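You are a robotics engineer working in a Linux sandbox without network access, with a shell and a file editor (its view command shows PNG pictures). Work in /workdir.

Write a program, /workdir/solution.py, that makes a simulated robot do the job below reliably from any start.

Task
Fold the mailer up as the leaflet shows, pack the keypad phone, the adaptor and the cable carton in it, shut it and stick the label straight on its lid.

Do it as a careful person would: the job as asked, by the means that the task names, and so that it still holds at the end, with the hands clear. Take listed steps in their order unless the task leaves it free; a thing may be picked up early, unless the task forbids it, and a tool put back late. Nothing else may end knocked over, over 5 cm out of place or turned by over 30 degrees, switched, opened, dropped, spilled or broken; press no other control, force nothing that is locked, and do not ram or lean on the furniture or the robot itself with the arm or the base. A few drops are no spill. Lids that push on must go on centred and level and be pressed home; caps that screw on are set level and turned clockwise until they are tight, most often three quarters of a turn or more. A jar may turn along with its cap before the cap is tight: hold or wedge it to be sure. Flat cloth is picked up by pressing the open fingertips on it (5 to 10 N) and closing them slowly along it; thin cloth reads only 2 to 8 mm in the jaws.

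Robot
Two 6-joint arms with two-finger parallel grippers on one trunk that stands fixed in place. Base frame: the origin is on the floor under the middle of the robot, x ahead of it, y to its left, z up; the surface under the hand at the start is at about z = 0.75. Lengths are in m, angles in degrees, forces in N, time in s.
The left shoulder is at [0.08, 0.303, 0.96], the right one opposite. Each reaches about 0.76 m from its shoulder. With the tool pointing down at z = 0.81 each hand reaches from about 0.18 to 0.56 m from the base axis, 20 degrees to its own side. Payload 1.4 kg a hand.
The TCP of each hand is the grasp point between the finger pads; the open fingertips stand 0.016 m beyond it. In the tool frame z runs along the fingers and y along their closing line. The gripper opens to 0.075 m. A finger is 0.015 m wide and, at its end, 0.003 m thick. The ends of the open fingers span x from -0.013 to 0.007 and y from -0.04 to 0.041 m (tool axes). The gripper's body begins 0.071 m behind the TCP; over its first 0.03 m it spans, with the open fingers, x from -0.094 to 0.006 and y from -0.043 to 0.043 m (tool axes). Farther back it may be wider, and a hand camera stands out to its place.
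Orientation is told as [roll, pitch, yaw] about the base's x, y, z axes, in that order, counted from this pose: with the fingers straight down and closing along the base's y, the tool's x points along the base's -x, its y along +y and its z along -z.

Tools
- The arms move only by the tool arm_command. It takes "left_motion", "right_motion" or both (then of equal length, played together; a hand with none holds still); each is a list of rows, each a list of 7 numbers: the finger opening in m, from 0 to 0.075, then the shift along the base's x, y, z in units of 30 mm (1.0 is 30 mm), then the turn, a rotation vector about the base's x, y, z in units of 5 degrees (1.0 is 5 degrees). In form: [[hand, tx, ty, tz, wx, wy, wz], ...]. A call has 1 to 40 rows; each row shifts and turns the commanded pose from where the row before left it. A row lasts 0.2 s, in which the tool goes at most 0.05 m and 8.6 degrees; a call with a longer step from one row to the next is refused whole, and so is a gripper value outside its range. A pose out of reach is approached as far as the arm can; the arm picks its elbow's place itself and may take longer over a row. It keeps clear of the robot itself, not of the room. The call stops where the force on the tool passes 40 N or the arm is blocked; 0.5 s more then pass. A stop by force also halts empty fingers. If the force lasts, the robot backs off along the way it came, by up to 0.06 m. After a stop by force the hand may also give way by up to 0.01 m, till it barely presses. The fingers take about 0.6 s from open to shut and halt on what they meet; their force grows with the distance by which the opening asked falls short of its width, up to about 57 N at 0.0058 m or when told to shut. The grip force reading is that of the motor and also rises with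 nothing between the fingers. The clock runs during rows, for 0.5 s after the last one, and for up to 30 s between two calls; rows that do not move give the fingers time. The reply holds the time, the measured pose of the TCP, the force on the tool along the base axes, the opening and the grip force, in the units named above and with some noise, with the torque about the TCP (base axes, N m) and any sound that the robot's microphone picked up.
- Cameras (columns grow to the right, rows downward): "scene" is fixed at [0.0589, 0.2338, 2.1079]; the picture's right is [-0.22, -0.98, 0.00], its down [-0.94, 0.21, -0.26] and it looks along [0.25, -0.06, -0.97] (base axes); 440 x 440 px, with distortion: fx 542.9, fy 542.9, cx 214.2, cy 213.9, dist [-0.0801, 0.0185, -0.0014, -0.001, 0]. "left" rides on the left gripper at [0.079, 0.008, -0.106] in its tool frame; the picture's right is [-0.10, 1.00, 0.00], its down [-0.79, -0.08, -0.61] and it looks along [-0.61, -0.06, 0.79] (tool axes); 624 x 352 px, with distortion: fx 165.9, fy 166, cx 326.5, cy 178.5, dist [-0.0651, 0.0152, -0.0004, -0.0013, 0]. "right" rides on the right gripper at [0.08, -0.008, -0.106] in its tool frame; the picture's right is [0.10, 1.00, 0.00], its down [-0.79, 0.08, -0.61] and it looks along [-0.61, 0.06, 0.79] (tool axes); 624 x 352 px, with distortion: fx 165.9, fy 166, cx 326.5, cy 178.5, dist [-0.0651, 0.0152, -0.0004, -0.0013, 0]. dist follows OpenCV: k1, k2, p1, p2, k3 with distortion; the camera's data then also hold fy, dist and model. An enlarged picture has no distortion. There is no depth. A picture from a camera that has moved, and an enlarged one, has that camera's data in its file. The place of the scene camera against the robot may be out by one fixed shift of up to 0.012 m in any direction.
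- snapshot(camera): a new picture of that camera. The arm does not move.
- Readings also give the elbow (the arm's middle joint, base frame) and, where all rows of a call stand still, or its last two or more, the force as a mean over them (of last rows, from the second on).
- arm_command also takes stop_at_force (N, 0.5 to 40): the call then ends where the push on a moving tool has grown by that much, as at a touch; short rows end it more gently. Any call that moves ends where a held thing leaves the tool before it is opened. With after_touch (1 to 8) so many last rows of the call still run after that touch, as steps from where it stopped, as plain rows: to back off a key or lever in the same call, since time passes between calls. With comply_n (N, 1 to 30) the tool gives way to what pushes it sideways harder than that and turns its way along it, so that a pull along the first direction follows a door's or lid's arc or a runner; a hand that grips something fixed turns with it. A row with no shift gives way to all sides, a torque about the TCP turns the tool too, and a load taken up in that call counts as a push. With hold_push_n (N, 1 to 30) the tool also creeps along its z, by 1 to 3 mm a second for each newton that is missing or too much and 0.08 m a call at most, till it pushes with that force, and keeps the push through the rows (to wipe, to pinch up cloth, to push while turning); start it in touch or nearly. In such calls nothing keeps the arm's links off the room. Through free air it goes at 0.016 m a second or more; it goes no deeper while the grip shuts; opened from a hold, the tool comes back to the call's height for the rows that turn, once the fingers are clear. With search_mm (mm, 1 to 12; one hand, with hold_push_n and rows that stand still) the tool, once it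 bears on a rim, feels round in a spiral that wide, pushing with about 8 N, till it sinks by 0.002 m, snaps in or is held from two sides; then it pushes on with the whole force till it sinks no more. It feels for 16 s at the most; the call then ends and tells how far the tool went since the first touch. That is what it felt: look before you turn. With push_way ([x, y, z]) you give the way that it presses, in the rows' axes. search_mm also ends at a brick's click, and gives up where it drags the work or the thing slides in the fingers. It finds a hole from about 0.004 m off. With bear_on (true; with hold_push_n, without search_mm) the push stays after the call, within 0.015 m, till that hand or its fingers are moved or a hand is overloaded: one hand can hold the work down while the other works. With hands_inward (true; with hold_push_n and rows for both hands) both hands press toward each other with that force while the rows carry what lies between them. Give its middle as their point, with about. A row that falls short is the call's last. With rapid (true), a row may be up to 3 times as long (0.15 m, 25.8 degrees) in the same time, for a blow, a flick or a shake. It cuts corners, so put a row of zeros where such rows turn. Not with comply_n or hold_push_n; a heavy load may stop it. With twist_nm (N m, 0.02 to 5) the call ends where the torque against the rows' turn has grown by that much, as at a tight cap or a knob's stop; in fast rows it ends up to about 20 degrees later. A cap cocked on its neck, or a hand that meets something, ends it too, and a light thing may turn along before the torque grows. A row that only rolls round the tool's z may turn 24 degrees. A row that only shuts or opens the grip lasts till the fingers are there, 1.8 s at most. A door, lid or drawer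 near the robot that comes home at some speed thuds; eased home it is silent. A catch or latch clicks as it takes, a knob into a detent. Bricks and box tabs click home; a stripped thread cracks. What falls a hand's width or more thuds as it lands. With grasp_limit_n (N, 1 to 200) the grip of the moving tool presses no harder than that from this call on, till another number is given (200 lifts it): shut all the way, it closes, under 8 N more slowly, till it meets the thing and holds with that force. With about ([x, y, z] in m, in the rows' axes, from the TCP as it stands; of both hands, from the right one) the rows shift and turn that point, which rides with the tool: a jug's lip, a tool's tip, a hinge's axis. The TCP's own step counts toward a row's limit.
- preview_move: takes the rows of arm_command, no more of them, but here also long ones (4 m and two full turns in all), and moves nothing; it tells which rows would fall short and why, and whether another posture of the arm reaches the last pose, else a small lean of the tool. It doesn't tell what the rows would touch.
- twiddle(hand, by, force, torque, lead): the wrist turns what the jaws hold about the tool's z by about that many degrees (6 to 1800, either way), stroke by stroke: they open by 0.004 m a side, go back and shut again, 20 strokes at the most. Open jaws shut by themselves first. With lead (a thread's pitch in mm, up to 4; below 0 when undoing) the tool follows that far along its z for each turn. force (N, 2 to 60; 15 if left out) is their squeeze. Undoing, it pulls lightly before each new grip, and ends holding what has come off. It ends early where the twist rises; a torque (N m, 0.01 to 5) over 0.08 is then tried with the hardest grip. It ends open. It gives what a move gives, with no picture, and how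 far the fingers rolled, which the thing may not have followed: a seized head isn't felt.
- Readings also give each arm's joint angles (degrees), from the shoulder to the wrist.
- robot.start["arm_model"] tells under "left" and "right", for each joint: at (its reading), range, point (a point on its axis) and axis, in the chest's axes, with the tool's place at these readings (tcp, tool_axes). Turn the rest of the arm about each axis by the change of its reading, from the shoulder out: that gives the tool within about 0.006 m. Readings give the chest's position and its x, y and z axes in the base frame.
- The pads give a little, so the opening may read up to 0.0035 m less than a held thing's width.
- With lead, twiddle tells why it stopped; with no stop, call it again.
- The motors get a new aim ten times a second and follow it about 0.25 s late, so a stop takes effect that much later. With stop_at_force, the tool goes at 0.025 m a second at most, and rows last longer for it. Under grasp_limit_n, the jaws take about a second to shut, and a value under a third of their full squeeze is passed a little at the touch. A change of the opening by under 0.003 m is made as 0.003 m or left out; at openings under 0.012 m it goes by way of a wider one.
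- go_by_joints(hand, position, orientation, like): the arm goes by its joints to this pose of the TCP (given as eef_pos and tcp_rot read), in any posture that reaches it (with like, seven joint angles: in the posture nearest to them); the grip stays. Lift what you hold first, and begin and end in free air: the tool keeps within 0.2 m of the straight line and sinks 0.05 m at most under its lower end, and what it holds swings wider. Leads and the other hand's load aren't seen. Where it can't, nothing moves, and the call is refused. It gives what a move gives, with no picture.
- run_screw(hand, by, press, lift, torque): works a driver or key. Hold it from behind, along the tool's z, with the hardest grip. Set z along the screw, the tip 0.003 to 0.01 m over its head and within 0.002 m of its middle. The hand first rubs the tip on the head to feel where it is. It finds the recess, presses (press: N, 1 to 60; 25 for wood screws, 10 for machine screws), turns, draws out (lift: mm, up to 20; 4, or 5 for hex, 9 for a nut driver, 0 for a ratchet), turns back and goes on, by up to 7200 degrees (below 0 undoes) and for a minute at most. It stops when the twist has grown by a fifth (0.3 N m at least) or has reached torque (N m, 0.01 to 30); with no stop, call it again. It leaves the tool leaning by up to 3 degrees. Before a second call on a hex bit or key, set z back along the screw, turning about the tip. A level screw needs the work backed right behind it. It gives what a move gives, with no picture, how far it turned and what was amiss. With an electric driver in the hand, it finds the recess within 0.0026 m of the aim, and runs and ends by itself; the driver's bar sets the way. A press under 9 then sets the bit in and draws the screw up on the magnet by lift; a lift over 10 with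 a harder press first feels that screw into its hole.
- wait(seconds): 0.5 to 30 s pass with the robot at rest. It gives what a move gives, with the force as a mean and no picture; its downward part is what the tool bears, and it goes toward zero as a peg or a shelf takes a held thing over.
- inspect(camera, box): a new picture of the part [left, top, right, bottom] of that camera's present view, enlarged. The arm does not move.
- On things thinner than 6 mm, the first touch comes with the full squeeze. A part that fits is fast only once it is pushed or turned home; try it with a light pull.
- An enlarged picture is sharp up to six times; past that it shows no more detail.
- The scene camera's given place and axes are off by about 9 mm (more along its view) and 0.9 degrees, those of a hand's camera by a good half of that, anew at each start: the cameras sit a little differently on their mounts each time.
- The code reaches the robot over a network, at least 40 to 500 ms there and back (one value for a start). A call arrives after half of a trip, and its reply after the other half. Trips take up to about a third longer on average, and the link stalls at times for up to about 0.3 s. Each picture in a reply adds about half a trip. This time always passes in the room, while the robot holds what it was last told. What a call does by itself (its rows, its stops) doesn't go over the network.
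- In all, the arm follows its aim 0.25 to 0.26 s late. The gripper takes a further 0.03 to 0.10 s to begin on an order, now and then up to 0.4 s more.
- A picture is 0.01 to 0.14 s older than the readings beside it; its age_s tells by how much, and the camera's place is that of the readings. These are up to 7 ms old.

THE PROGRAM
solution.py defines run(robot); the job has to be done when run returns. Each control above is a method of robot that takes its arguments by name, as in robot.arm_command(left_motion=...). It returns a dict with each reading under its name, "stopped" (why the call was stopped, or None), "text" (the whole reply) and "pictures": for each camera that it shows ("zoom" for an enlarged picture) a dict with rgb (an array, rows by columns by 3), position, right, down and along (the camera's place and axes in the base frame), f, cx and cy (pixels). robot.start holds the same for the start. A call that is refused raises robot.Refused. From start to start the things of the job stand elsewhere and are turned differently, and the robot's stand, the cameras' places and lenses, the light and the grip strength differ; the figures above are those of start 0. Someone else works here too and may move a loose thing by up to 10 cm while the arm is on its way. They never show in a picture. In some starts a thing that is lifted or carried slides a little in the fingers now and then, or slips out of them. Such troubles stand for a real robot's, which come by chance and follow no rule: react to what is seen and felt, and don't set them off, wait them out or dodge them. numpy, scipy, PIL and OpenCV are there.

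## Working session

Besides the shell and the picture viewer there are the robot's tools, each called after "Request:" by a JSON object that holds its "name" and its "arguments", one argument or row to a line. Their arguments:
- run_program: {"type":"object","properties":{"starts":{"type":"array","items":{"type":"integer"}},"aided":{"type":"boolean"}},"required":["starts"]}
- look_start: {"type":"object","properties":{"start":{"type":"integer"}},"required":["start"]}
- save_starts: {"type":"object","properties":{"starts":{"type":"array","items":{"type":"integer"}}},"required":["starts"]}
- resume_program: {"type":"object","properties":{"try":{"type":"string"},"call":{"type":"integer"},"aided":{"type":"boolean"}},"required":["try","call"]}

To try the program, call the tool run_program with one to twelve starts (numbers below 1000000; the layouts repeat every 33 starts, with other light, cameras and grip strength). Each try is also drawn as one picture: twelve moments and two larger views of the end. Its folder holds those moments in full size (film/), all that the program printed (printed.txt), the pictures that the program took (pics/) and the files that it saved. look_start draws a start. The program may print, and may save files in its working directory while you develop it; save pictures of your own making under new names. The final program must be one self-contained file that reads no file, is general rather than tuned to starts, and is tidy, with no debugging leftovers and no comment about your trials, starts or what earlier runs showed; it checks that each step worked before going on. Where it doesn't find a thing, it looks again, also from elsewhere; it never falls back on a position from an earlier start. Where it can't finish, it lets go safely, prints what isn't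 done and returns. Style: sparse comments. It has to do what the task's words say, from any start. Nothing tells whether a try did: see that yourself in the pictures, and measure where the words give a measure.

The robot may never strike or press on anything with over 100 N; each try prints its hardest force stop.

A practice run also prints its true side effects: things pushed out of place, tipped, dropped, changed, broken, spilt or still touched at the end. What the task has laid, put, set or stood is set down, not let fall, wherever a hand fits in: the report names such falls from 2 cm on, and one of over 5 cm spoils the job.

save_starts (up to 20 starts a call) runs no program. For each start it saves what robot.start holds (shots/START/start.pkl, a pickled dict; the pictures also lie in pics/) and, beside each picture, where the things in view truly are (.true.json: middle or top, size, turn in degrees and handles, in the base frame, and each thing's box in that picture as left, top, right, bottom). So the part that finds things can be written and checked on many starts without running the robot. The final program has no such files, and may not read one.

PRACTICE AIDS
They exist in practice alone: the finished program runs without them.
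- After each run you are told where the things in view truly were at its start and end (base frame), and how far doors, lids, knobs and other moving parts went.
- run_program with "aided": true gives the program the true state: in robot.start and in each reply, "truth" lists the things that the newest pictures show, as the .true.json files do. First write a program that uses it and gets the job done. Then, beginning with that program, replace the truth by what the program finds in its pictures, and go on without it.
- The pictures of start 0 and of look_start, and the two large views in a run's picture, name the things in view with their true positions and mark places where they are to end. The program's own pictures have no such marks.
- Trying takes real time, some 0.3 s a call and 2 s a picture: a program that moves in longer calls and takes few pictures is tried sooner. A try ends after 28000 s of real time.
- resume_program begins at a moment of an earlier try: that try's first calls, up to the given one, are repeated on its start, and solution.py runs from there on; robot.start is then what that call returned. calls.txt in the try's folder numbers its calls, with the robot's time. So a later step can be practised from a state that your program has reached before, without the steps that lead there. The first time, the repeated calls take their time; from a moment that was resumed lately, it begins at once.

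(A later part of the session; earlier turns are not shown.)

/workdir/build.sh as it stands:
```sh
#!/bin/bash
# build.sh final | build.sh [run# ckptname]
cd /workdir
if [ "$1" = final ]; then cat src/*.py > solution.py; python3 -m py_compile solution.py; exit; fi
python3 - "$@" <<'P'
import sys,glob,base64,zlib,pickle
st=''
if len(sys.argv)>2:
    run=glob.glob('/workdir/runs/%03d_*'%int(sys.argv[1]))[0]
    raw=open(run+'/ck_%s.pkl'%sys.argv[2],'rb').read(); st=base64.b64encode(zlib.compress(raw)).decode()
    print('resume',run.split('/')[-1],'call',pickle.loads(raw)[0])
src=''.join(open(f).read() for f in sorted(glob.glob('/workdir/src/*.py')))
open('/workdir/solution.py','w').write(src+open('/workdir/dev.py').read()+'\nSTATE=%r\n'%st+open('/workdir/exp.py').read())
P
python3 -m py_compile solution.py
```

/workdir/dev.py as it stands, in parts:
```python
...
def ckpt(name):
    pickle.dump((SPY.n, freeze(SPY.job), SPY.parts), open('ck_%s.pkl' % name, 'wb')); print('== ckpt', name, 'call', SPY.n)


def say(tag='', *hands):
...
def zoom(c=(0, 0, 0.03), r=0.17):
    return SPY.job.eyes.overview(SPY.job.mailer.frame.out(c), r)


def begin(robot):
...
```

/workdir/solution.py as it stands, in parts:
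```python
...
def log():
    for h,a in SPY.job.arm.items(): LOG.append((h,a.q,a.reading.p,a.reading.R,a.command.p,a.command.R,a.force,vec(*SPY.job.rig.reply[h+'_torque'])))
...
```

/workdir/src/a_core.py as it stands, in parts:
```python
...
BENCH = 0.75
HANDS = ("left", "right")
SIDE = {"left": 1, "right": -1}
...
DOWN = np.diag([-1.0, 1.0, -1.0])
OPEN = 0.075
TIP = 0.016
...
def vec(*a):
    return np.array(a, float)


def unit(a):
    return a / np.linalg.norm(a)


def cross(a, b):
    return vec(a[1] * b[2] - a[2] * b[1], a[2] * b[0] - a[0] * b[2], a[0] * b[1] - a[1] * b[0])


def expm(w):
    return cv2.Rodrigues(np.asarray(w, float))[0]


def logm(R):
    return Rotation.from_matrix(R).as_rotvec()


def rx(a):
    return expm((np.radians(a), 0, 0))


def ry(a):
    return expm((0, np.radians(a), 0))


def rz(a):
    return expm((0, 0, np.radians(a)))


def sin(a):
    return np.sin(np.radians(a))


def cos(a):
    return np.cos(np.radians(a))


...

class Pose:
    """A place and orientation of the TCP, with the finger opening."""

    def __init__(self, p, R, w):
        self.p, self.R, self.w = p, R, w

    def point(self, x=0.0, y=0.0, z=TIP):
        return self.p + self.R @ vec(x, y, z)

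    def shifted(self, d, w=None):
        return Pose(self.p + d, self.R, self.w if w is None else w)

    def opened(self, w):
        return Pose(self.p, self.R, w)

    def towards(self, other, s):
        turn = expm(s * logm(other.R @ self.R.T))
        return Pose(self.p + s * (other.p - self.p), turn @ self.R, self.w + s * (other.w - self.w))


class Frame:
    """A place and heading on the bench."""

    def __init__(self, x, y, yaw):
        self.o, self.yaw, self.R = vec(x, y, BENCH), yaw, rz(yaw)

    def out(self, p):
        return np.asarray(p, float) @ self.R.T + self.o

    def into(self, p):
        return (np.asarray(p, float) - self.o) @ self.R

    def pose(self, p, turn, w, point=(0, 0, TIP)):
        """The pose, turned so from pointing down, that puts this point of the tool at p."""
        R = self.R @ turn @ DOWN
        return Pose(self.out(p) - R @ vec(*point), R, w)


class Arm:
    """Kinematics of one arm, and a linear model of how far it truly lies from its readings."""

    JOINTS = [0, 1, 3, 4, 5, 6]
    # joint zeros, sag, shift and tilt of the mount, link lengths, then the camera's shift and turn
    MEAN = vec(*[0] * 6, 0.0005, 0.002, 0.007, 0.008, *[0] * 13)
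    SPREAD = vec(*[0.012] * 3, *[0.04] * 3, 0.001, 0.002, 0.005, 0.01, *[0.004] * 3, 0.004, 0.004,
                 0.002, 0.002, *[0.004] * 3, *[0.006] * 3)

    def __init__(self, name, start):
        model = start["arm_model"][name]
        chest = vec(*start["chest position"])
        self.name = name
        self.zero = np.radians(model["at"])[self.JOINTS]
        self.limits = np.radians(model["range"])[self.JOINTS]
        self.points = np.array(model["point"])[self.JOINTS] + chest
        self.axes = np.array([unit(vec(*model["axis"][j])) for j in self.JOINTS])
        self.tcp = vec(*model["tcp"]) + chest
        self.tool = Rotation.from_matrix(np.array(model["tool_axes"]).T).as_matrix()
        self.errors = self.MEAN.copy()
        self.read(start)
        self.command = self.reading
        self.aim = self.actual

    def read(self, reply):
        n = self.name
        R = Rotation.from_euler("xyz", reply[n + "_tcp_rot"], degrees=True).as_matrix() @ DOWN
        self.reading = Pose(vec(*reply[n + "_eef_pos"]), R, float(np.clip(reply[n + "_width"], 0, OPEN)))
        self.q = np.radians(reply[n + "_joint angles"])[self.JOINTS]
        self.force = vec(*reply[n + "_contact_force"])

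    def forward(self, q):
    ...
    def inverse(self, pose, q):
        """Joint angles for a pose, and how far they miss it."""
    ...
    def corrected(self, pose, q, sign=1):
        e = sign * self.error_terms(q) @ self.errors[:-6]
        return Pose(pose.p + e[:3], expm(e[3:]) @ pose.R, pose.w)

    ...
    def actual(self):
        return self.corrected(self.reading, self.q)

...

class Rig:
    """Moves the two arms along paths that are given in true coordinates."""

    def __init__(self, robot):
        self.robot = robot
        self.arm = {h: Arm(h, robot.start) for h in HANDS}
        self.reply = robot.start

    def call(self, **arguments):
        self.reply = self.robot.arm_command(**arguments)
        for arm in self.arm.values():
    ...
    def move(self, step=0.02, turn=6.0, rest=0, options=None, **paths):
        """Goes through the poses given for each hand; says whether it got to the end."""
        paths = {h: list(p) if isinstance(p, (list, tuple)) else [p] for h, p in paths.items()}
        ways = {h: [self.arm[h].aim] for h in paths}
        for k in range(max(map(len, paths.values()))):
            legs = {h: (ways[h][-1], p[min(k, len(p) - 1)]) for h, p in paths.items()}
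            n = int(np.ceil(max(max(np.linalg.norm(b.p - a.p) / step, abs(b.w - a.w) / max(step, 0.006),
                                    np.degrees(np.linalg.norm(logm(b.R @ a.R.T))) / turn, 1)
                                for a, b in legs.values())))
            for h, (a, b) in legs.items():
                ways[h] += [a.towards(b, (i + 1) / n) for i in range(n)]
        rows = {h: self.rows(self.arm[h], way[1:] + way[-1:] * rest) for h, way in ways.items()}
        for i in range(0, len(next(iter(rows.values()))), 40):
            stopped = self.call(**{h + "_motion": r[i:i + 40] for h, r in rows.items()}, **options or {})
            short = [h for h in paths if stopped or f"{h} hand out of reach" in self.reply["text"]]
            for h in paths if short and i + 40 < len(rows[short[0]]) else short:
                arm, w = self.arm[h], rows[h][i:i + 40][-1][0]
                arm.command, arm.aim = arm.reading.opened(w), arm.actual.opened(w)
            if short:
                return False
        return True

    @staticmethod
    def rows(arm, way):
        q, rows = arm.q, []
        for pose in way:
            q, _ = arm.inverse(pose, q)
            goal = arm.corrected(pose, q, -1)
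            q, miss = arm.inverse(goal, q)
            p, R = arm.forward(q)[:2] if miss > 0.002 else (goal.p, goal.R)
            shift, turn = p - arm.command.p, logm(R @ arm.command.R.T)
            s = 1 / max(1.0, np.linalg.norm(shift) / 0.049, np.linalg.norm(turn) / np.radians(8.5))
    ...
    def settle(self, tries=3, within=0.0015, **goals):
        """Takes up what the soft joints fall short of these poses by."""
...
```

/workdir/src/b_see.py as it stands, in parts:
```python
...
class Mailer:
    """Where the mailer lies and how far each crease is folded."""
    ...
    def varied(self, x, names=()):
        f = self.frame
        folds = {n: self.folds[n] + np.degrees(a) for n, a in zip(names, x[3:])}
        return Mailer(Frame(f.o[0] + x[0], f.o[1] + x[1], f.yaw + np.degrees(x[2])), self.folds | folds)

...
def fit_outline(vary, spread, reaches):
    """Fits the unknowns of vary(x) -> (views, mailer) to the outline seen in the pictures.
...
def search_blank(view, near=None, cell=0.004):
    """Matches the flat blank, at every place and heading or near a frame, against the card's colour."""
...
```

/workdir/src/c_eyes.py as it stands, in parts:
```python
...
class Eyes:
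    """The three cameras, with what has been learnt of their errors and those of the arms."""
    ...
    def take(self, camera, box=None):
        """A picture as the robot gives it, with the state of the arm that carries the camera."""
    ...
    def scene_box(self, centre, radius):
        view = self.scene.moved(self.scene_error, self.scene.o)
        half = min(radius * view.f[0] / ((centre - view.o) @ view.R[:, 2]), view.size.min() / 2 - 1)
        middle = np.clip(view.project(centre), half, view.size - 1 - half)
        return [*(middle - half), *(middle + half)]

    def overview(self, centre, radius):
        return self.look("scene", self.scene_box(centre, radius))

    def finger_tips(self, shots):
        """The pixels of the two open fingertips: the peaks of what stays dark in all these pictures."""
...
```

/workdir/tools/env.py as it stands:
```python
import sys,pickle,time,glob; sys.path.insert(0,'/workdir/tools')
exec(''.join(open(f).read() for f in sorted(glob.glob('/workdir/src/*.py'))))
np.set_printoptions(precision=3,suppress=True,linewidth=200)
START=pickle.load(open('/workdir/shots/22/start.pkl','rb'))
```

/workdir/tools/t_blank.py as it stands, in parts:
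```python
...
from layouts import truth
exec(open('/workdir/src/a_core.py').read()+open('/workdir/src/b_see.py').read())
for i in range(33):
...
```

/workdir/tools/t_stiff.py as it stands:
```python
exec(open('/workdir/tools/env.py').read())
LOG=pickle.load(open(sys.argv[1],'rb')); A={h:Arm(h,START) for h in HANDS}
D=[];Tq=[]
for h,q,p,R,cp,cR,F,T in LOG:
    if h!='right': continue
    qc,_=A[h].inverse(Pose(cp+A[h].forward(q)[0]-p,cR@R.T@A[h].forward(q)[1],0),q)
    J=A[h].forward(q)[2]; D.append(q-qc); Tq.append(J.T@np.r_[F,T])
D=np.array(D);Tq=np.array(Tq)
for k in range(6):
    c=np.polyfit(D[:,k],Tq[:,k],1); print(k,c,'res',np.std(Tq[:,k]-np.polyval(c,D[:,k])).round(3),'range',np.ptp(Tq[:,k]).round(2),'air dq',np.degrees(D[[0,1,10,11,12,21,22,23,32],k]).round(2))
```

```bash
cd /workdir; cat >> tools/t_stiff.py <<'E'
K=vec(65,65,65,11,11,10)
for h,q,p,R,cp,cR,F,T in LOG:
    if h!='right': continue
    J=A[h].forward(q)[2]; C=(J/K)@J.T; 
    W=np.linalg.solve(C,np.r_[p-cp,logm(R@cR.T)])
    print(np.degrees(q).round(),((p-cp)*1000).round(),np.degrees(logm(R@cR.T)).round(1),'F',F,'pred',W[:3].round(),'T',T)
E
python3 tools/t_stiff.py runs/021_start22/log.pkl | tail -33 | cut -c1-170
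```

```text
[ 3. 26. 93. 59. 89.  4.] [-6. -1.  1.] [-0.   0.3  0. ] F [-4.   0.1 -0.1] pred [-12.  -1.  -3.] T [-0.02 -0.03  0.03]
[  3.  36. 102.  40.  89.   4.] [ 3. -1.  6.] [-0.  -0.6  0. ] F [ 0.1 -0.3  1.6] pred [ 1. -0.  3.] T [-0.03  0.04  0.02]
[  3.  40. 103.  36.  89.   4.] [ 4. -0. 10.] [-0.  -0.7  0.1] F [-0.3 -0.3  6.4] pred [ 2. -0.  5.] T [0.02 0.03 0.01]
[  3.  40. 103.  35.  89.   4.] [ 4. -0. 29.] [-0.  -0.7  0.1] F [-1.7 -0.3 15.4] pred [-0. -0. 14.] T [-0.04  0.13  0.03]
[ 3. 43. 98. 41. 89.  4.] [-14.  -1.  29.] [-0.3  2.9  0.1] F [-5.5 -0.1 13.9] pred [-7. -0. 14.] T [-0.01 -0.05 -0.03]
[  4.  37. 108.  30.  89.   4.] [24. -1. 30.] [ 0.1 -4.1  0.2] F [ 2.  -0.6 18. ] pred [ 8. -0. 14.] T [-0.04  0.14  0.04]
[  5.  40. 102.  36.  92.   6.] [  4. -18.  28.] [-3.2 -0.6  0.2] F [-3.1 -3.4 15.2] pred [-1. -4. 14.] T [0.   0.09 0.01]
[  2.  40. 102.  36.  86.   3.] [ 5. 15. 29.] [ 2.7 -0.3  0. ] F [-0.1  3.3 15.2] pred [ 6.  3. 14.] T [-0.03  0.16  0.01]
[  3.  40. 102.  36.  88.   4.] [ 5. -0. 38.] [ 0.6 -0.3  0.2] F [-1.8 -0.5 23.4] pred [ 4. -1. 18.] T [-0.02  0.1  -0.01]
[  3.  40. 102.  36.  88.   4.] [ 5. -0. 20.] [ 0.5 -0.4  0.2] F [ 0.6 -1.3 12. ] pred [ 5. -1.  9.] T [-0.01  0.12 -0.02]
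[ 3. 29. 92. 59. 88.  4.] [-3.  1. -7.] [0.4 1.3 0.3] F [-0.4  0.  -1.1] pred [ 3.  0. -2.] T [ 0.03 -0.06  0.04]
[ 10.  26.  99.  28.  63. -78.] [-5. -1.  0.] [-0.4  0.2 -0.3] F [-3.3  0.2 -0.3] pred [-10.  -0.  -1.] T [-0.02  0.01 -0.05]
[ 10.  37. 107.   9.  63. -78.] [ 2. -0.  7.] [-0.1 -0.7 -0.1] F [0.2 0.  1.5] pred [-2. -0.  3.] T [ 0.    0.08 -0.03]
[ 10.  40. 107.   4.  63. -78.] [ 3.  0. 13.] [-0.1 -0.9 -0.1] F [-3.  -1.8  6.8] pred [-4. -1.  6.] T [-0.06  0.04 -0.03]
[ 10.  40. 107.   4.  62. -78.] [ 3.  2. 32.] [ 0.6 -0.7 -0.2] F [-10.2  -3.9  17.7] pred [-8. -2. 16.] T [-0.09  0.07 -0.02]
[  9.  43. 102.  11.  60. -78.] [-15.   1.  31.] [ 1.8  3.5 -0.3] F [-15.1  -5.5  21.8] pred [-14.  -4.  19.] T [-0.11  0.15  0.04]
[ 10.  39. 112.  -3.  62. -77.] [22.  1. 33.] [ 2.2 -4.2 -0.4] F [-4.1 -3.5 13.9] pred [ 2. -3. 10.] T [-0.01  0.13 -0.03]
[ 11.  40. 107.   4.  65. -75.] [  3. -16.  31.] [-0.4 -0.3 -2.4] F [-12.8  -8.2  19.6] pred [-12.  -7.  18.] T [-0.09  0.08  0.  ]
[  8.  41. 107.   4.  58. -80.] [ 4. 16. 32.] [ 3.6 -0.9  1.4] F [-6.3  0.7 13.3] pred [-3.  0. 13.] T [-0.04  0.13 -0.05]
[  8.  41. 107.   3.  59. -78.] [ 4.  1. 41.] [ 4.  -0.2  0.1] F [-14.4  -6.9  23.3] pred [-8. -7. 20.] T [-0.04  0.1   0.06]
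[  9.  41. 107.   4.  60. -78.] [ 4.  1. 23.] [ 2.5 -0.2 -0. ] F [-8.3 -3.1 12.8] pred [-2. -4. 10.] T [0.02 0.07 0.02]
[ 10.  28.  98.  28.  62. -78.] [-2. -0. -9.] [ 0.3  1.4 -0.1] F [-0.4  0.4 -1.4] pred [ 4. -0. -2.] T [ 0.01 -0.01 -0.05]
[  9.   2. 125.  45.  60. -78.] [ 5.  0. -3.] [-0.6 -0.4  0.1] F [2.2 0.  0.4] pred [ 7.  2. -1.] T [-0.03 -0.03  0.01]
[  9.  16. 137.  20.  60. -79.] [ 2. -1.  3.] [-0.2 -0.6 -0.1] F [-0.6 -0.7  1.4] pred [-1. -1.  2.] T [-0.05  0.03  0.  ]
[  9.  19. 138.  16.  59. -78.] [ 3.  0. 16.] [ 0.5 -0.4 -0.3] F [-3.4 -3.2 17.9] pred [-3. -3. 17.] T [-0.07  0.08  0.04]
[  8.  19. 137.  17.  57. -78.] [0. 0. 0.] [0. 0. 0.] F [-0.4 -1.3  5.8] pred [-0.  0. -0.] T [0.01 0.11 0.03]
[  7.  22. 134.  22.  57. -77.] [0. 0. 0.] [0. 0. 0.] F [-0.5  1.   3.4] pred [-0.  0. -0.] T [-0.06  0.08  0.  ]
[  7.  18. 140.  16.  56. -76.] [0. 0. 0.] [0. 0. 0.] F [-2.4 -0.7  3. ] pred [-0.  0. -0.] T [0.01 0.03 0.  ]
[  9.  18. 138.  19.  58. -73.] [0. 0. 0.] [0. 0. 0.] F [-0.1  0.2  4.4] pred [-0.  0. -0.] T [-0.02  0.08 -0.01]
[  4.  20. 138.  21.  51. -79.] [0. 0. 0.] [0. 0. 0.] F [ 0.1 -0.2  0.9] pred [-0.  0. -0.] T [ 0.04  0.03 -0.07]
[  5.  20. 138.  22.  52. -78.] [0. 0. 0.] [0. 0. 0.] F [ 0.6 -0.2  1.6] pred [-0.  0. -0.] T [0.06 0.03 0.01]
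[  7.  20. 138.  22.  54. -76.] [0. 0. 0.] [0. 0. 0.] F [0.6 1.  0.8] pred [-0.  0. -0.] T [0.01 0.04 0.02]
[  9.   3. 127.  43.  60. -79.] [  2.  -2. -10.] [-0.7 -0.2  0.1] F [-0.1 -0.3 -1.5] pred [ 1.  0. -8.] T [ 0.04 -0.01 -0.05]
```

```bash
cd /workdir
python3 - <<'E'
p='src/a_core.py'; s=open(p).read()
a=s.index('class Pose:'); b=s.index('class Frame:')
s=s[:a]+'''class Pose:
    """A place and orientation of the TCP, the finger opening and the force that the fingertips exert."""

    def __init__(self, p, R, w, push=(0, 0, 0)):
        self.p, self.R, self.w, self.push = p, R, w, vec(*push)

    def point(self, x=0.0, y=0.0, z=TIP):
        return self.p + self.R @ vec(x, y, z)

    def shifted(self, d):
        return Pose(self.p + d, self.R, self.w, self.push)

    def opened(self, w):
        return Pose(self.p, self.R, w, self.push)

    def pushing(self, force):
        return Pose(self.p, self.R, self.w, force)

    def towards(self, other, s):
        turn = expm(s * logm(other.R @ self.R.T))
        return Pose(self.p + s * (other.p - self.p), turn @ self.R, self.w + s * (other.w - self.w),
                    self.push + s * (other.push - self.push))


'''+s[b:]
s=s.replace('''    def pose(self, p, turn, w, point=(0, 0, TIP)):''','''    def pose(self, p, turn, w, point=(0, 0, TIP), push=(0, 0, 0)):''')
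s=s.replace("return Pose(self.out(p) - R @ vec(*point), R, w)","return Pose(self.out(p) - R @ vec(*point), R, w, self.R @ push)")
s=s.replace('''0.002, 0.002, *[0.004] * 3, *[0.006] * 3)
''','''0.002, 0.002, *[0.004] * 3, *[0.006] * 3)
    STIFFNESS = vec(68, 68, 68, 11, 11, 10)
    REVERSAL = np.radians([0.1, 0.15, 0.15, 0.3, 0.3, 0.3])
''')
s=s.replace('''        self.command = self.reading
        self.aim = self.actual
''','''        self.friction = np.radians([0.15, 0.8, 0.65, 0.35, 0.4, 0.25])
        self.droop = np.zeros(6)
        self.restart(self.reading.w)

    def restart(self, w):
        """Takes the measured pose for the commanded one, as the robot does after a stop."""
        self.command, self.aim = self.reading.opened(w), self.actual.opened(w)
        self.wanted, self.sent, self.heading, self.trim = self.q, self.q, np.zeros(6), np.zeros(3)
''')
s=s.replace('''                arm, w = self.arm[h], rows[h][i:i + 40][-1][0]
                arm.command, arm.aim = arm.reading.opened(w), arm.actual.opened(w)
''','''                self.arm[h].restart(rows[h][i:i + 40][-1][0])
''')
s=s.replace("rows = {h: self.rows(self.arm[h], way[1:] + way[-1:] * rest) for h, way in ways.items()}",
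"""rows = {h: self.arm[h].rows(way[1:] + way[-1:] * rest) for h, way in ways.items()}
        length = max(map(len, rows.values()))
        rows = {h: r + [[r[-1][0], 0, 0, 0, 0, 0, 0]] * (length - len(r)) for h, r in rows.items()}""")
s=s.replace("range(0, len(next(iter(rows.values()))), 40)","range(0, length, 40)").replace("i + 40 < len(rows[short[0]])","i + 40 < length")
s=s.replace('''np.degrees(np.linalg.norm(logm(b.R @ a.R.T))) / turn, 1)''','''np.degrees(np.linalg.norm(logm(b.R @ a.R.T))) / turn,
                                    np.linalg.norm(b.push - a.push) / 6, 1)''')
a=s.index('    @staticmethod\n    def rows')
s=s[:a]+'''    def settle(self, *hands):
        """Corrects the paths that follow by what these hands, in free air, fall short of their aims."""
        for arm in (self.arm[h] for h in hands):
            arm.trim = arm.trim + 0.8 * np.clip(arm.aim.p - arm.actual.p, -0.008, 0.008)

    def nudge(self, hand, shift, step=0.01):
        return self.move(step, **{hand: self.arm[hand].aim.shifted(vec(*shift))})
'''
s=s.replace('''

class Rig:''','''
    def rows(self, way):
        """Command rows that lead the soft joints by their friction and by the push that is wanted."""
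        q, rows = self.q, []
        for k, pose in enumerate(way):
            q, _ = self.inverse(pose, q)
            q, _ = self.inverse(self.corrected(pose, q, -1), q)
            load = self.forward(q)[2].T @ np.r_[pose.push, cross(TIP * pose.R[:, 2], pose.push)]
            wanted = q + load / self.STIFFNESS
            self.heading = np.clip(self.heading + (wanted - self.wanted) / self.REVERSAL, -1, 1)
            self.wanted, self.sent = wanted, wanted + self.friction * self.heading + self.droop
            p, R = self.forward(self.sent)[:2]
            while True:
                shift, turn = p + self.trim - self.command.p, logm(R @ self.command.R.T)
                s = 1 / max(1.0, np.linalg.norm(shift) / 0.049, np.linalg.norm(turn) / np.radians(8.5))
                w = float(np.clip(pose.w, 0, OPEN))
                rows.append([w, *(s * shift / 0.03).tolist(), *(s * np.degrees(turn) / 5).tolist()])
                self.command = Pose(self.command.p + s * shift, expm(s * turn) @ self.command.R, w)
                if s == 1 or k < len(way) - 1:
                    break
        self.aim = way[-1]
        return rows


class Rig:''')
open(p,'w').write(s)
E
cat > src/d_job.py <<'E'


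def lean(hand, pitch=0.0, roll=0.0, yaw=0.0):
    """A tool turned by yaw towards the other hand, its top leant out to its own side and to the robot."""
    return ry(-pitch) @ rx(-SIDE[hand] * roll) @ rz(-SIDE[hand] * yaw)


class Job:
    def __init__(self, robot):
        self.rig = Rig(robot)
        self.arm = self.rig.arm
        self.eyes = Eyes(self.rig)
        self.mailer = Mailer(Frame(0.4, 0, 0))

    @property
    def frame(self):
        return self.mailer.frame

    def pose(self, *arguments, **named):
        return self.mailer.frame.pose(*arguments, **named)

    def park(self, *hands):
        spots = {h: Pose(vec(0.26, SIDE[h] * 0.47, 0.96), rz(SIDE[h] * 20) @ DOWN, OPEN) for h in hands}
        self.rig.move(0.04, 7.5, **spots)

    def find_blank(self):
        view = self.eyes.overview(vec(0.45, 0, BENCH), 0.45)
        score, mailer = search_blank(view)
        x, _, share = fit_outline(lambda x: ([view], mailer.varied(x)), vec(0.02, 0.02, 0.1), (6, 4, 3))
        self.mailer = mailer.varied(x)
        return score, share

    def calibrate(self, frame, places):
        shots, tips = [self.eyes.take("scene", self.eyes.scene_box(self.frame.out((0.07, 0, 0)), 0.29))], []
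        for hand in HANDS:
            close = []
            for u, v, z, *turn in places:
                self.rig.move(0.04, 7.5, **{hand: frame.pose((u, SIDE[hand] * v, z), lean(hand, *turn), OPEN)})
                shots.append(self.eyes.take(hand))
                if turn[0] > 20:
                    close.append(self.eyes.take(hand, (256, 110, 396, 210)))
            px = self.eyes.finger_tips(close) if close else None
            if px is not None:
                tips.append((close[0], px))
            self.rig.nudge(hand, (0, 0, 0.06), 0.04)
            self.park(hand)
        self.mailer, misfit = self.eyes.calibrate(shots, tips, self.mailer)
        return misfit

    def drag(self, frames):
        """Presses two fingertips on the flat blank and slides it through these frames."""
        spots = {h: vec(0, SIDE[h] * 0.085, Mailer.CARD) for h in HANDS}

        def at(hand, frame, lift=0.0, force=0.0):
            return Frame(0, 0, 0).pose(frame.out(spots[hand]) - (0, 0, BENCH - lift), lean(hand, 5, 25, 45), 0,
                                       push=(0, 0, -force))

        self.rig.move(0.04, 7.5, **{h: at(h, self.frame, 0.06) for h in HANDS})
        self.rig.move(0.012, **{h: [at(h, self.frame), at(h, self.frame, 0, 6)] + [at(h, f, 0, 6) for f in frames]
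                                for h in HANDS})
        self.rig.move(0.02, **{h: [at(h, frames[-1]), at(h, frames[-1], 0.08)] for h in HANDS})
        self.park(*HANDS)


ROUGH = ((-0.02, 0.06, 0.12, 10, 10, 30), (0.0, 0.12, 0.12, 0, 25, 90))
FINE = ((0.0, 0.22, 0.09, 0, 10, 90), (0.08, 0.15, 0.09, 25, 30, 70), (-0.02, 0.12, 0.09, 0, 40, 90),
        (-0.11, 0.02, 0.07, 5, 10, 80), (-0.04, -0.03, 0.09, 30, 20, 40), (-0.07, 0.15, 0.06, -5, -10, 0),
        (0.0, 0.08, 0.08, 30, 0, -20), (-0.02, 0.02, 0.04, 15, 0, 0))
E
cat > exp.py <<'E'
LOG=[]
def run(robot):
    j=begin(robot); rig=j.rig; L,R='left','right'
    mv=rig.move
    def move(*a,**k):
        r=mv(*a,**k)
        for h in HANDS:
            if h in k:
                x=j.arm[h]; LOG.append((h,x.q,x.wanted,x.sent,x.heading,x.aim.push,x.aim.p-x.actual.p,x.force))
        return r
    rig.move=move
    j.park(*HANDS); print(j.find_blank())
    print(j.calibrate(j.frame,ROUGH)); say('rough')
    j.drag([Frame(0.41,j.frame.o[1],0)]); print(j.find_blank(),j.frame.o,j.frame.yaw)
    print(j.calibrate(j.frame,FINE),j.frame.o,j.frame.yaw)
    del rig.move
    say('cal'); ckpt('cal')
    pickle.dump(LOG,open('log.pkl','wb'))
E
./build.sh
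cat > tools/t_fric.py <<'E'
exec(open('/workdir/tools/env.py').read())
for run in sys.argv[1:]:
  LOG=pickle.load(open(run+'/log.pkl','rb'))
  for h in HANDS:
    L=[l for l in LOG if l[0]==h and not l[5].any()]
    D=np.degrees([l[1]-l[3] for l in L]); S=np.array([l[4] for l in L]); E=np.array([l[6] for l in L])*1000
    c=[np.polyfit(S[:,k],D[:,k],1) for k in range(6)]
    print(h,'delta',-np.array(c)[:,0].round(2),'bias',np.array(c)[:,1].round(2),'res',np.array([np.std(D[:,k]-np.polyval(c[k],S[:,k])) for k in range(6)]).round(2),'err',E.mean(0).round(1),E.std(0).round(1))
E
```

```text
(no output)
```

Request:
{"name": "run_program", "arguments": {
  "starts": [22,13],
  "aided": true
}}

```text
start 22: the program ran to its end; ended at 95 s after 63 calls; force stops 0; side effects: none; picture: runs/022_start22/film.png
truly, at the start (base frame, m): mailer middle [0.383, -0.005, 0.751], turned -96.0 degrees; keypad phone middle [0.407, 0.303, 0.758], turned 165.0 degrees; mailer inside top [0.387, -0.005, 0.753], turned -96.0 degrees; adaptor middle [0.557, 0.204, 0.761], turned -84.0 degrees; cable carton middle [0.68, 0.129, 0.759], turned 166.0 degrees; label middle [0.544, -0.313, 0.825], turned -106.0 degrees; mailer right front ear middle [0.287, -0.111, 0.751], turned to -0.0 degrees (shut 90.0, open 0.0); mailer right outer wall middle [0.369, -0.132, 0.751], turned to -0.0 degrees (shut 90.0, open 0.0); mailer right wall top middle [0.365, -0.166, 0.751], turned to 0.0 degrees (shut 90.0, open 0.0); mailer front wall middle [0.299, 0.005, 0.751], turned to -0.0 degrees (shut 90.0, open 0.0); mailer right inner wall middle [0.361, -0.2, 0.751], turned to 0.0 degrees (shut 90.0, open 0.0); mailer right back ear middle [0.454, -0.13, 0.751],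 turned to 0.0 degrees (shut 90.0, open 0.0); mailer back wall middle [0.468, -0.014, 0.751], turned to -0.0 degrees (shut 90.0, open 0.0); mailer left front ear middle [0.313, 0.12, 0.751], turned to -0.0 degrees (shut 90.0, open 0.0); mailer left wall top middle [0.401, 0.157, 0.751], turned to 0.0 degrees (shut 90.0, open 0.0); mailer left inner wall middle [0.405, 0.191, 0.751], turned to 0.0 degrees (shut 90.0, open 0.0)
truly, at the end (base frame, m): mailer middle [0.389, -0.004, 0.752], turned -96.0 degrees; keypad phone middle [0.407, 0.303, 0.758], turned 165.0 degrees; mailer inside top [0.393, -0.005, 0.753], turned -96.0 degrees; adaptor middle [0.557, 0.204, 0.761], turned -84.0 degrees; cable carton middle [0.68, 0.129, 0.759], turned 166.0 degrees; label middle [0.544, -0.313, 0.825], turned -106.0 degrees; blue lead middle [0.403, 0.513, 0.752]; green lead middle [0.403, 0.401, 0.752]; blue plug middle [0.511, 0.489, 0.755], turned -90.0 degrees; green plug middle [0.512, 0.425, 0.756], turned -90.0 degrees; blue plug middle [0.51, 0.537, 0.754], turned -90.0 degrees; green plug middle [0.512, 0.377, 0.756], turned -90.0 degrees; mailer right inner wall middle [0.369, -0.2, 0.752], turned to 0.0 degrees (shut 90.0, open 0.0); mailer left inner wall middle [0.408, 0.191, 0.752], turned to -0.0 degrees (shut 90.0, open 0.0); mailer right wall top middle [0.372, -0.166, 0.752], turned to 0.0 degrees (shut 90.0, open 0.0); label feeder middle [0.593, -0.327, 0.787], turned -106.0 degrees
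truly, parts that move: mailer right front ear turns from 90 (shut) to 0 (open) degrees: -0 at the start, -0 to -0 on the way, 0 at the end; mailer right outer wall turns from 90 (shut) to 0 (open) degrees: -0 at the start, -0 to 0.1 on the way, 0.1 at the end; mailer right wall top turns from 90 (shut) to 0 (open) degrees: 0 at the start, 0 to 0 on the way, 0 at the end; mailer front wall turns from 90 (shut) to 0 (open) degrees: -0 at the start, -0 to 0.1 on the way, 0.1 at the end; mailer right inner wall turns from 90 (shut) to 0 (open) degrees: 0 at the start, 0 to 0 on the way, 0 at the end; mailer right back ear turns from 90 (shut) to 0 (open) degrees: 0 at the start, 0 to 0 on the way, 0 at the end; mailer back wall turns from 90 (shut) to 0 (open) degrees: -0 at the start, -0 to -0 on the way, 0 at the end; mailer left front ear turns from 90 (shut) to 0 (open) degrees: -0 at the start, -0 to -0 on the way, 0 at the end
(np.float64(0.8439962550352468), np.float64(0.8282828282828283))
[0.179 0.358 0.196 0.051 0.09 ]
15 rough m[9 -3 1] -0 
(np.float64(0.8642193597369083), np.float64(0.835016835016835)) [ 0.38  -0.001  0.75 ] -5.270041785622493
[0.158 0.136 0.238 0.237 0.344 0.101 0.822 0.323 0.28  0.255 0.089 0.209 1.345 0.923 1.638 0.429 0.545 0.137 0.727] [ 0.378 -0.     0.75 ] -5.423686736186459
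63 cal m[11 -3 2] -1 
== ckpt cal call 63

start 13: the program ran to its end; ended at 91 s after 63 calls; force stops 0; side effects: none; picture: runs/022_start13/film.png
truly, at the start (base frame, m): mailer middle [0.361, 0.028, 0.751], turned -86.0 degrees; keypad phone middle [0.355, 0.357, 0.758], turned 131.0 degrees; mailer inside top [0.365, 0.028, 0.753], turned -86.0 degrees; adaptor middle [0.561, 0.262, 0.761], turned 79.0 degrees; cable carton middle [0.627, 0.171, 0.759], turned -80.0 degrees; label middle [0.492, -0.286, 0.825], turned -69.0 degrees; mailer left wall top middle [0.35, 0.19, 0.751], turned to 0.0 degrees (shut 90.0, open 0.0); mailer left inner wall middle [0.348, 0.224, 0.751], turned to 0.0 degrees (shut 90.0, open 0.0); mailer left outer wall middle [0.352, 0.155, 0.751], turned to -0.0 degrees (shut 90.0, open 0.0); mailer left front ear middle [0.269, 0.139, 0.751], turned to -0.0 degrees (shut 90.0, open 0.0); mailer left back ear middle [0.437, 0.149, 0.751], turned to 0.0 degrees (shut 90.0, open 0.0); mailer front wall middle [0.276, 0.023, 0.751], turned to 0.0 degrees (shut 90.0, open 0.0); mailer left lid wing middle [0.523, 0.146, 0.751], turned to 0.0 degrees (shut 90.0, open 0.0); mailer back wall middle [0.446, 0.034, 0.751], turned to -0.0 degrees (shut 90.0, open 0.0); green lead middle [0.353, 0.451, 0.752]; green plug middle [0.462, 0.427, 0.756], turned -90.0 degrees
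truly, at the end (base frame, m): mailer middle [0.377, 0.03, 0.752], turned -87.0 degrees; keypad phone middle [0.355, 0.357, 0.758], turned 131.0 degrees; mailer inside top [0.381, 0.03, 0.753], turned -87.0 degrees; adaptor middle [0.561, 0.262, 0.761], turned 79.0 degrees; cable carton middle [0.627, 0.171, 0.759], turned -80.0 degrees; label middle [0.492, -0.286, 0.825], turned -69.0 degrees; green lead middle [0.353, 0.451, 0.752]; blue lead middle [0.353, 0.563, 0.752]; green plug middle [0.462, 0.475, 0.756], turned -90.0 degrees; green plug middle [0.462, 0.427, 0.756], turned -90.0 degrees; blue plug middle [0.461, 0.539, 0.755], turned -90.0 degrees; blue plug middle [0.46, 0.587, 0.754], turned -90.0 degrees; mailer left inner wall middle [0.368, 0.226, 0.752], turned to 0.0 degrees (shut 90.0, open 0.0); yellow plug middle [0.464, 0.649, 0.755], turned -90.0 degrees; mailer left wall top middle [0.369, 0.192, 0.752], turned to 0.0 degrees (shut 90.0, open 0.0); mailer right inner wall middle [0.386, -0.166, 0.752], turned to -0.0 degrees (shut 90.0, open 0.0)
truly, parts that move: mailer left wall top turns from 90 (shut) to 0 (open) degrees: 0 at the start, 0 to 0 on the way, 0 at the end; mailer left inner wall turns from 90 (shut) to 0 (open) degrees: 0 at the start, 0 to 0 on the way, 0 at the end; mailer left outer wall turns from 90 (shut) to 0 (open) degrees: -0 at the start, -0 to -0 on the way, 0 at the end; mailer left front ear turns from 90 (shut) to 0 (open) degrees: -0 at the start, -0 to -0 on the way, 0 at the end; mailer left back ear turns from 90 (shut) to 0 (open) degrees: 0 at the start, 0 to 0.1 on the way, 0.1 at the end; mailer front wall turns from 90 (shut) to 0 (open) degrees: 0 at the start, 0 to 0.1 on the way, 0.1 at the end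; mailer left lid wing turns from 90 (shut) to 0 (open) degrees: 0 at the start, 0 to 0 on the way, 0 at the end; mailer back wall turns from 90 (shut) to 0 (open) degrees: -0 at the start, -0 to -0 on the way, 0 at the end
(np.float64(0.8533205679902898), np.float64(0.6262626262626263))
[0.134 0.101 0.081 0.207 0.265]
15 rough m[0 0 1] -0 
(np.float64(0.8917037586159187), np.float64(0.98989898989899)) [0.377 0.03  0.75 ] 3.189685697266998
[0.082 0.239 0.303 0.101 0.521 1.59  0.722 0.209 0.482 0.168 0.207 0.118 0.687 1.419 1.442 0.14  0.678 0.093 0.264] [0.375 0.031 0.75 ] 2.9583368054601618
63 cal m[2 -1 2] 0 
== ckpt cal call 63
```

```bash
cd /workdir; python3 tools/t_fric.py runs/022_*
```

```text
left delta [0.25 0.64 0.47 0.33 0.33 0.24] bias [-0.07  0.05  0.19 -0.1  -0.02 -0.07] res [0.2  0.24 0.31 0.28 0.35 0.29] err [ 0.3 -0.6  1.2] [1.4 1.4 1. ]
right delta [0.13 0.71 0.44 0.47 0.26 0.37] bias [-0.03 -0.05  0.32 -0.11  0.04  0.08] res [0.16 0.21 0.21 0.27 0.25 0.25] err [0.7 0.6 0.9] [1.1 1.2 1. ]
left delta [0.19 0.77 0.6  0.36 0.36 0.37] bias [-0.02 -0.    0.26 -0.19 -0.05 -0.02] res [0.19 0.31 0.46 0.35 0.28 0.24] err [ 0.4 -0.3  1.9] [1.4 1.3 1.7]
right delta [0.12 0.65 0.38 0.54 0.35 0.49] bias [ 0.07 -0.05  0.36 -0.12 -0.08  0.06] res [0.28 0.41 0.52 0.4  0.26 0.34] err [1.  0.1 1.3] [2.1 1.8 1.4]
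```

```bash
cd /workdir; python3 - <<'E'
p='src/a_core.py'; s=open(p).read()
s=s.replace('''        self.friction = np.radians([0.15, 0.8, 0.65, 0.35, 0.4, 0.25])
        self.droop = np.zeros(6)
''','')
s=s.replace("self.friction * self.heading + self.droop","self.FRICTION * self.heading + self.DROOP")
s=s.replace("    REVERSAL =","    FRICTION = np.radians([0.17, 0.72, 0.52, 0.42, 0.33, 0.33])\n    DROOP = np.radians([0, 0, -0.28, 0.12, 0, 0])\n    REVERSAL =")
open(p,'w').write(s)
E
cat > exp.py <<'E'
def run(robot):
    j=begin(robot); rig=j.rig; L,R='left','right'
    def at(h,du,z=0.003,f=0,fu=0): return j.pose((du,SIDE[h]*0.085,z),lean(h,5,25,45),0,push=(fu,0,-f))
    rig.move(0.04,7.5,**{h:at(h,0,0.06) for h in HANDS})
    rig.move(0.012,**{h:at(h,0) for h in HANDS}); say('touch',L,R)
    rig.move(0.012,**{h:at(h,0,f=6) for h in HANDS}); say('press',L,R)
    for du in (0.01,0.02,0.03,0.04,0.05,0.06):
        rig.move(0.012,**{h:at(h,du,f=6) for h in HANDS}); say('du%d'%(du*1000),L,R)
    rig.move(0.012,**{h:at(h,du,f=0) for h in HANDS}); say('unload',L,R)
    rig.move(0.012,**{h:at(h,du,0.05) for h in HANDS}); say('up',L,R)
E
./build.sh 22 cal 2>&1 | tail -1; sed -i 's#run=glob.glob(./workdir/runs/%03d_\*.%int(sys.argv\[1\]))\[0\]#run=sorted(glob.glob("/workdir/runs/"+(sys.argv[1] if "_" in sys.argv[1] else "%03d_*"%int(sys.argv[1]))))[-1]#' build.sh; ./build.sh 22 cal
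```

```text
resume 022_start13 call 63
resume 022_start22 call 63
```

Request:
{"name": "resume_program", "arguments": {
  "try": "022_start22",
  "call": 63,
  "aided": true
}}

```text
start 22: the program ran to its end; ended at 110 s after 11 calls; force stops 0; side effects: none; picture: runs/023_start22/film.png
truly, at the start (base frame, m): mailer middle [0.383, -0.005, 0.751], turned -96.0 degrees; keypad phone middle [0.407, 0.303, 0.758], turned 165.0 degrees; mailer inside top [0.387, -0.005, 0.753], turned -96.0 degrees; adaptor middle [0.557, 0.204, 0.761], turned -84.0 degrees; cable carton middle [0.68, 0.129, 0.759], turned 166.0 degrees; label middle [0.544, -0.313, 0.825], turned -106.0 degrees; mailer right front ear middle [0.287, -0.111, 0.751], turned to -0.0 degrees (shut 90.0, open 0.0); mailer right outer wall middle [0.369, -0.132, 0.751], turned to -0.0 degrees (shut 90.0, open 0.0); mailer right wall top middle [0.365, -0.166, 0.751], turned to 0.0 degrees (shut 90.0, open 0.0); mailer front wall middle [0.299, 0.005, 0.751], turned to -0.0 degrees (shut 90.0, open 0.0); mailer right inner wall middle [0.361, -0.2, 0.751], turned to 0.0 degrees (shut 90.0, open 0.0); mailer right back ear middle [0.454, -0.13, 0.751], turned to 0.0 degrees (shut 90.0, open 0.0); mailer back wall middle [0.468, -0.014, 0.751], turned to -0.0 degrees (shut 90.0, open 0.0); mailer left front ear middle [0.313, 0.12, 0.751], turned to -0.0 degrees (shut 90.0, open 0.0); mailer left wall top middle [0.401, 0.157, 0.751], turned to 0.0 degrees (shut 90.0, open 0.0); mailer left inner wall middle [0.405, 0.191, 0.751], turned to 0.0 degrees (shut 90.0, open 0.0)
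truly, at the end (base frame, m): mailer middle [0.406, -0.006, 0.752], turned -96.0 degrees; keypad phone middle [0.407, 0.303, 0.758], turned 165.0 degrees; mailer inside top [0.41, -0.006, 0.753], turned -96.0 degrees; adaptor middle [0.557, 0.204, 0.761], turned -84.0 degrees; cable carton middle [0.68, 0.129, 0.759], turned 166.0 degrees; label middle [0.544, -0.313, 0.825], turned -106.0 degrees; mailer left back ear middle [0.502, 0.101, 0.752], turned to 0.0 degrees (shut 90.0, open 0.0); mailer right outer wall middle [0.393, -0.133, 0.752], turned to 0.0 degrees (shut 90.0, open 0.0); mailer left outer wall middle [0.419, 0.121, 0.752], turned to -0.0 degrees (shut 90.0, open 0.0); mailer right back ear middle [0.477, -0.13, 0.752], turned to 0.0 degrees (shut 90.0, open 0.0); mailer right wall top middle [0.389, -0.167, 0.752], turned to 0.0 degrees (shut 90.0, open 0.0); mailer left wall top middle [0.423, 0.156, 0.752], turned to 0.0 degrees (shut 90.0, open 0.0); mailer back wall middle [0.491, -0.015, 0.752], turned to -0.0 degrees (shut 90.0, open 0.0); mailer right inner wall middle [0.385, -0.201, 0.752], turned to 0.0 degrees (shut 90.0, open 0.0); mailer left inner wall middle [0.426, 0.19, 0.752], turned to -0.0 degrees (shut 90.0, open 0.0); mailer right front ear middle [0.31, -0.113, 0.752], turned to 0.0 degrees (shut 90.0, open 0.0)
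truly, parts that move: mailer right front ear turns from 90 (shut) to 0 (open) degrees: -0 at the start, -0 to -0 on the way, 0 at the end; mailer right outer wall turns from 90 (shut) to 0 (open) degrees: -0 at the start, -0 to 0.1 on the way, 0 at the end; mailer right wall top turns from 90 (shut) to 0 (open) degrees: 0 at the start, 0 to 0 on the way, 0 at the end; mailer front wall turns from 90 (shut) to 0 (open) degrees: -0 at the start, -0 to 0.1 on the way, 0.1 at the end; mailer right inner wall turns from 90 (shut) to 0 (open) degrees: 0 at the start, 0 to 0 on the way, 0 at the end; mailer right back ear turns from 90 (shut) to 0 (open) degrees: 0 at the start, 0 to 0 on the way, 0 at the end; mailer back wall turns from 90 (shut) to 0 (open) degrees: -0 at the start, -0 to -0 on the way, -0 at the end; mailer left front ear turns from 90 (shut) to 0 (open) degrees: -0 at the start, -0 to -0 on the way, 0 at the end
65 touch L[1 85 6] F[0 0 3] w0 R[-2 -84 6] F[0 -1 3] w0 m[11 -3 1] -1 
66 press L[1 86 4] F[1 0 12] w0 R[-2 -86 4] F[0 -1 10] w0 m[11 -3 1] -1 
67 du10 L[2 88 4] F[-3 1 10] w0 R[0 -87 4] F[-3 -1 10] w0 m[11 -3 1] -1 
68 du20 L[3 88 4] F[-4 1 10] w0 R[1 -88 4] F[-5 -1 9] w0 m[11 -3 1] -1 
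69 du30 L[3 88 4] F[-5 1 11] w0 R[2 -88 4] F[-4 0 10] w0 m[11 -3 1] -1 
70 du40 L[4 89 3] F[-6 1 12] w0 R[2 -88 3] F[-7 -1 10] w0 m[11 -3 1] -1 
71 du50 L[4 89 3] F[-7 1 12] w0 R[3 -88 3] F[-7 0 11] w0 m[11 -3 1] -1 
72 du60 L[10 89 3] F[-6 0 10] w0 R[11 -89 3] F[-6 -1 10] w0 m[15 -3 1] 0 
73 unload L[56 81 9] F[-1 0 0] w0 R[52 -83 7] F[-1 -1 -1] w0 m[28 -3 2] -1 
74 up L[60 82 48] F[0 -1 -1] w0 R[57 -83 50] F[0 1 -1] w0 m[28 -3 2] -1
```

```bash
cd /workdir
python3 - <<'E'
p='src/d_job.py'; s=open(p).read()
a=s.index('    def drag('); b=s.index('ROUGH =')
s=s[:a]+'''    def touch(self, p, turn, force=(0, 0, 0)):
        """The pose of the shut fingers whose lowest corner is at the height of p."""
        R = turn @ DOWN
        return self.pose(vec(*p) + (0, 0, 0.0055 * abs(R[2, 0]) + 0.003 * abs(R[2, 1])), turn, 0, push=force)

    def drag(self, frames, spots):
        """Presses two fingertips on these spots of the flat blank and slides it through the frames."""
        start, paths, ends = self.frame, {}, {}
        for hand, spot in spots.items():
            turn = rz(-start.yaw) @ lean(hand, 5, 25, 45)
            first = self.touch((*spot, Mailer.CARD), turn)
            way = [f.out((*spot, 0)) - start.out((*spot, 0)) for f in [start] + frames]
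            path = [first, first.pushing((0, 0, -5))]
            for a, b in zip(way, way[1:]):
                push = 3.2 * unit(b - a + 1e-9) - (0, 0, 5)
                path += [first.shifted(a).pushing(push), first.shifted(b).pushing(push)]
            last = first.shifted(way[-1])
            paths[hand] = path + [last.pushing((0, 0, -5)), last, last.shifted((0, 0, 0.02))]
            ends[hand] = last.shifted((0, 0, 0.1))
        self.rig.move(0.04, 7.5, **{h: p[0].shifted((0, 0, 0.08)) for h, p in paths.items()})
        self.rig.move(0.012, **paths)
        self.rig.move(0.04, **ends)
        self.park(*HANDS)


'''+s[b:]
open(p,'w').write(s)
E
cat > exp.py <<'E'
def run(robot):
    j=begin(robot); rig=j.rig; L,R='left','right'
    j.park(*HANDS); j.find_blank()
    j.calibrate(j.frame,ROUGH)
    j.drag([Frame(0.41,j.frame.o[1],0)],{h:(0,SIDE[h]*0.085) for h in HANDS}); print(j.find_blank(),j.frame.o,j.frame.yaw)
    print(j.calibrate(j.frame,FINE),j.frame.o,j.frame.yaw)
    say('cal'); ckpt('cal')
    TL=lean(L,5,35,90)
    P=lambda u,z,p=13,f=(0,0,0),v=-0.03: j.touch((u,v,z),lean(R,p,20,90),f)
    H=lambda z,f=(0,0,0): j.touch((0.042,-0.005,z),TL,f)
    rig.move(0.04,7.5,left=H(0.08),right=P(-0.127,0.08))
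    rig.move(0.015,left=H(0.012),right=P(-0.127,0.012)); rig.settle(L,R); say('over',L,R)
    rig.move(0.01,left=[H(0.003),H(0.003,(0,0,-14))],right=[P(-0.127,0),P(-0.127,0,f=(0,0,-2.5))]); say('down',L,R)
    rig.move(0.005,right=P(-0.119,0,f=(5,0,-2.5))); say('in',L,R)
    rig.move(0.005,right=[P(-0.119,0,f=(5,0,z)) for z in (-2,-1.5,-1,-0.5)]); say('unload',R)
    def A(a,f=4.5): return P(-0.054-0.065*cos(a),0.065*sin(a),13-a*0.4,(f*cos(a),0,-f*sin(a)))
    rig.move(0.02,right=[A(a) for a in (10,20,30,40,50)]); say('a50',R)
    rig.move(0.02,right=[A(50,0),P(-0.135,0.05,0),P(-0.14,0.02,35)]); say('off',R)
    rig.move(0.01,right=[P(-0.135,0.002,35)]); say('low',R)
    rig.move(0.005,right=[P(-0.108,0.002,35)]); say('under',R)
    def arc(a,r=0.05): return j.pose((-0.054-r*cos(a)-0.004*sin(a),-0.03-0.025*a/170,0.0015+r*sin(a)+0.005*max(0,-cos(a))),lean(R,35-20*a/170,20+10*a/170,90),0)
    for a0,a1 in ((10,30),(30,60),(60,90),(90,130),(130,168)):
        rig.move(0.006,right=[arc(a) for a in np.linspace(a0,a1,4)]); say('arc%d'%a1,R)
    rig.move(0.008,right=[arc(a) for a in (150,130,110,90,75)]+[arc(75,0.09)]); say('back',R)
    zoom(); ckpt('front')
E
./build.sh
```

```text
(no output)
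```

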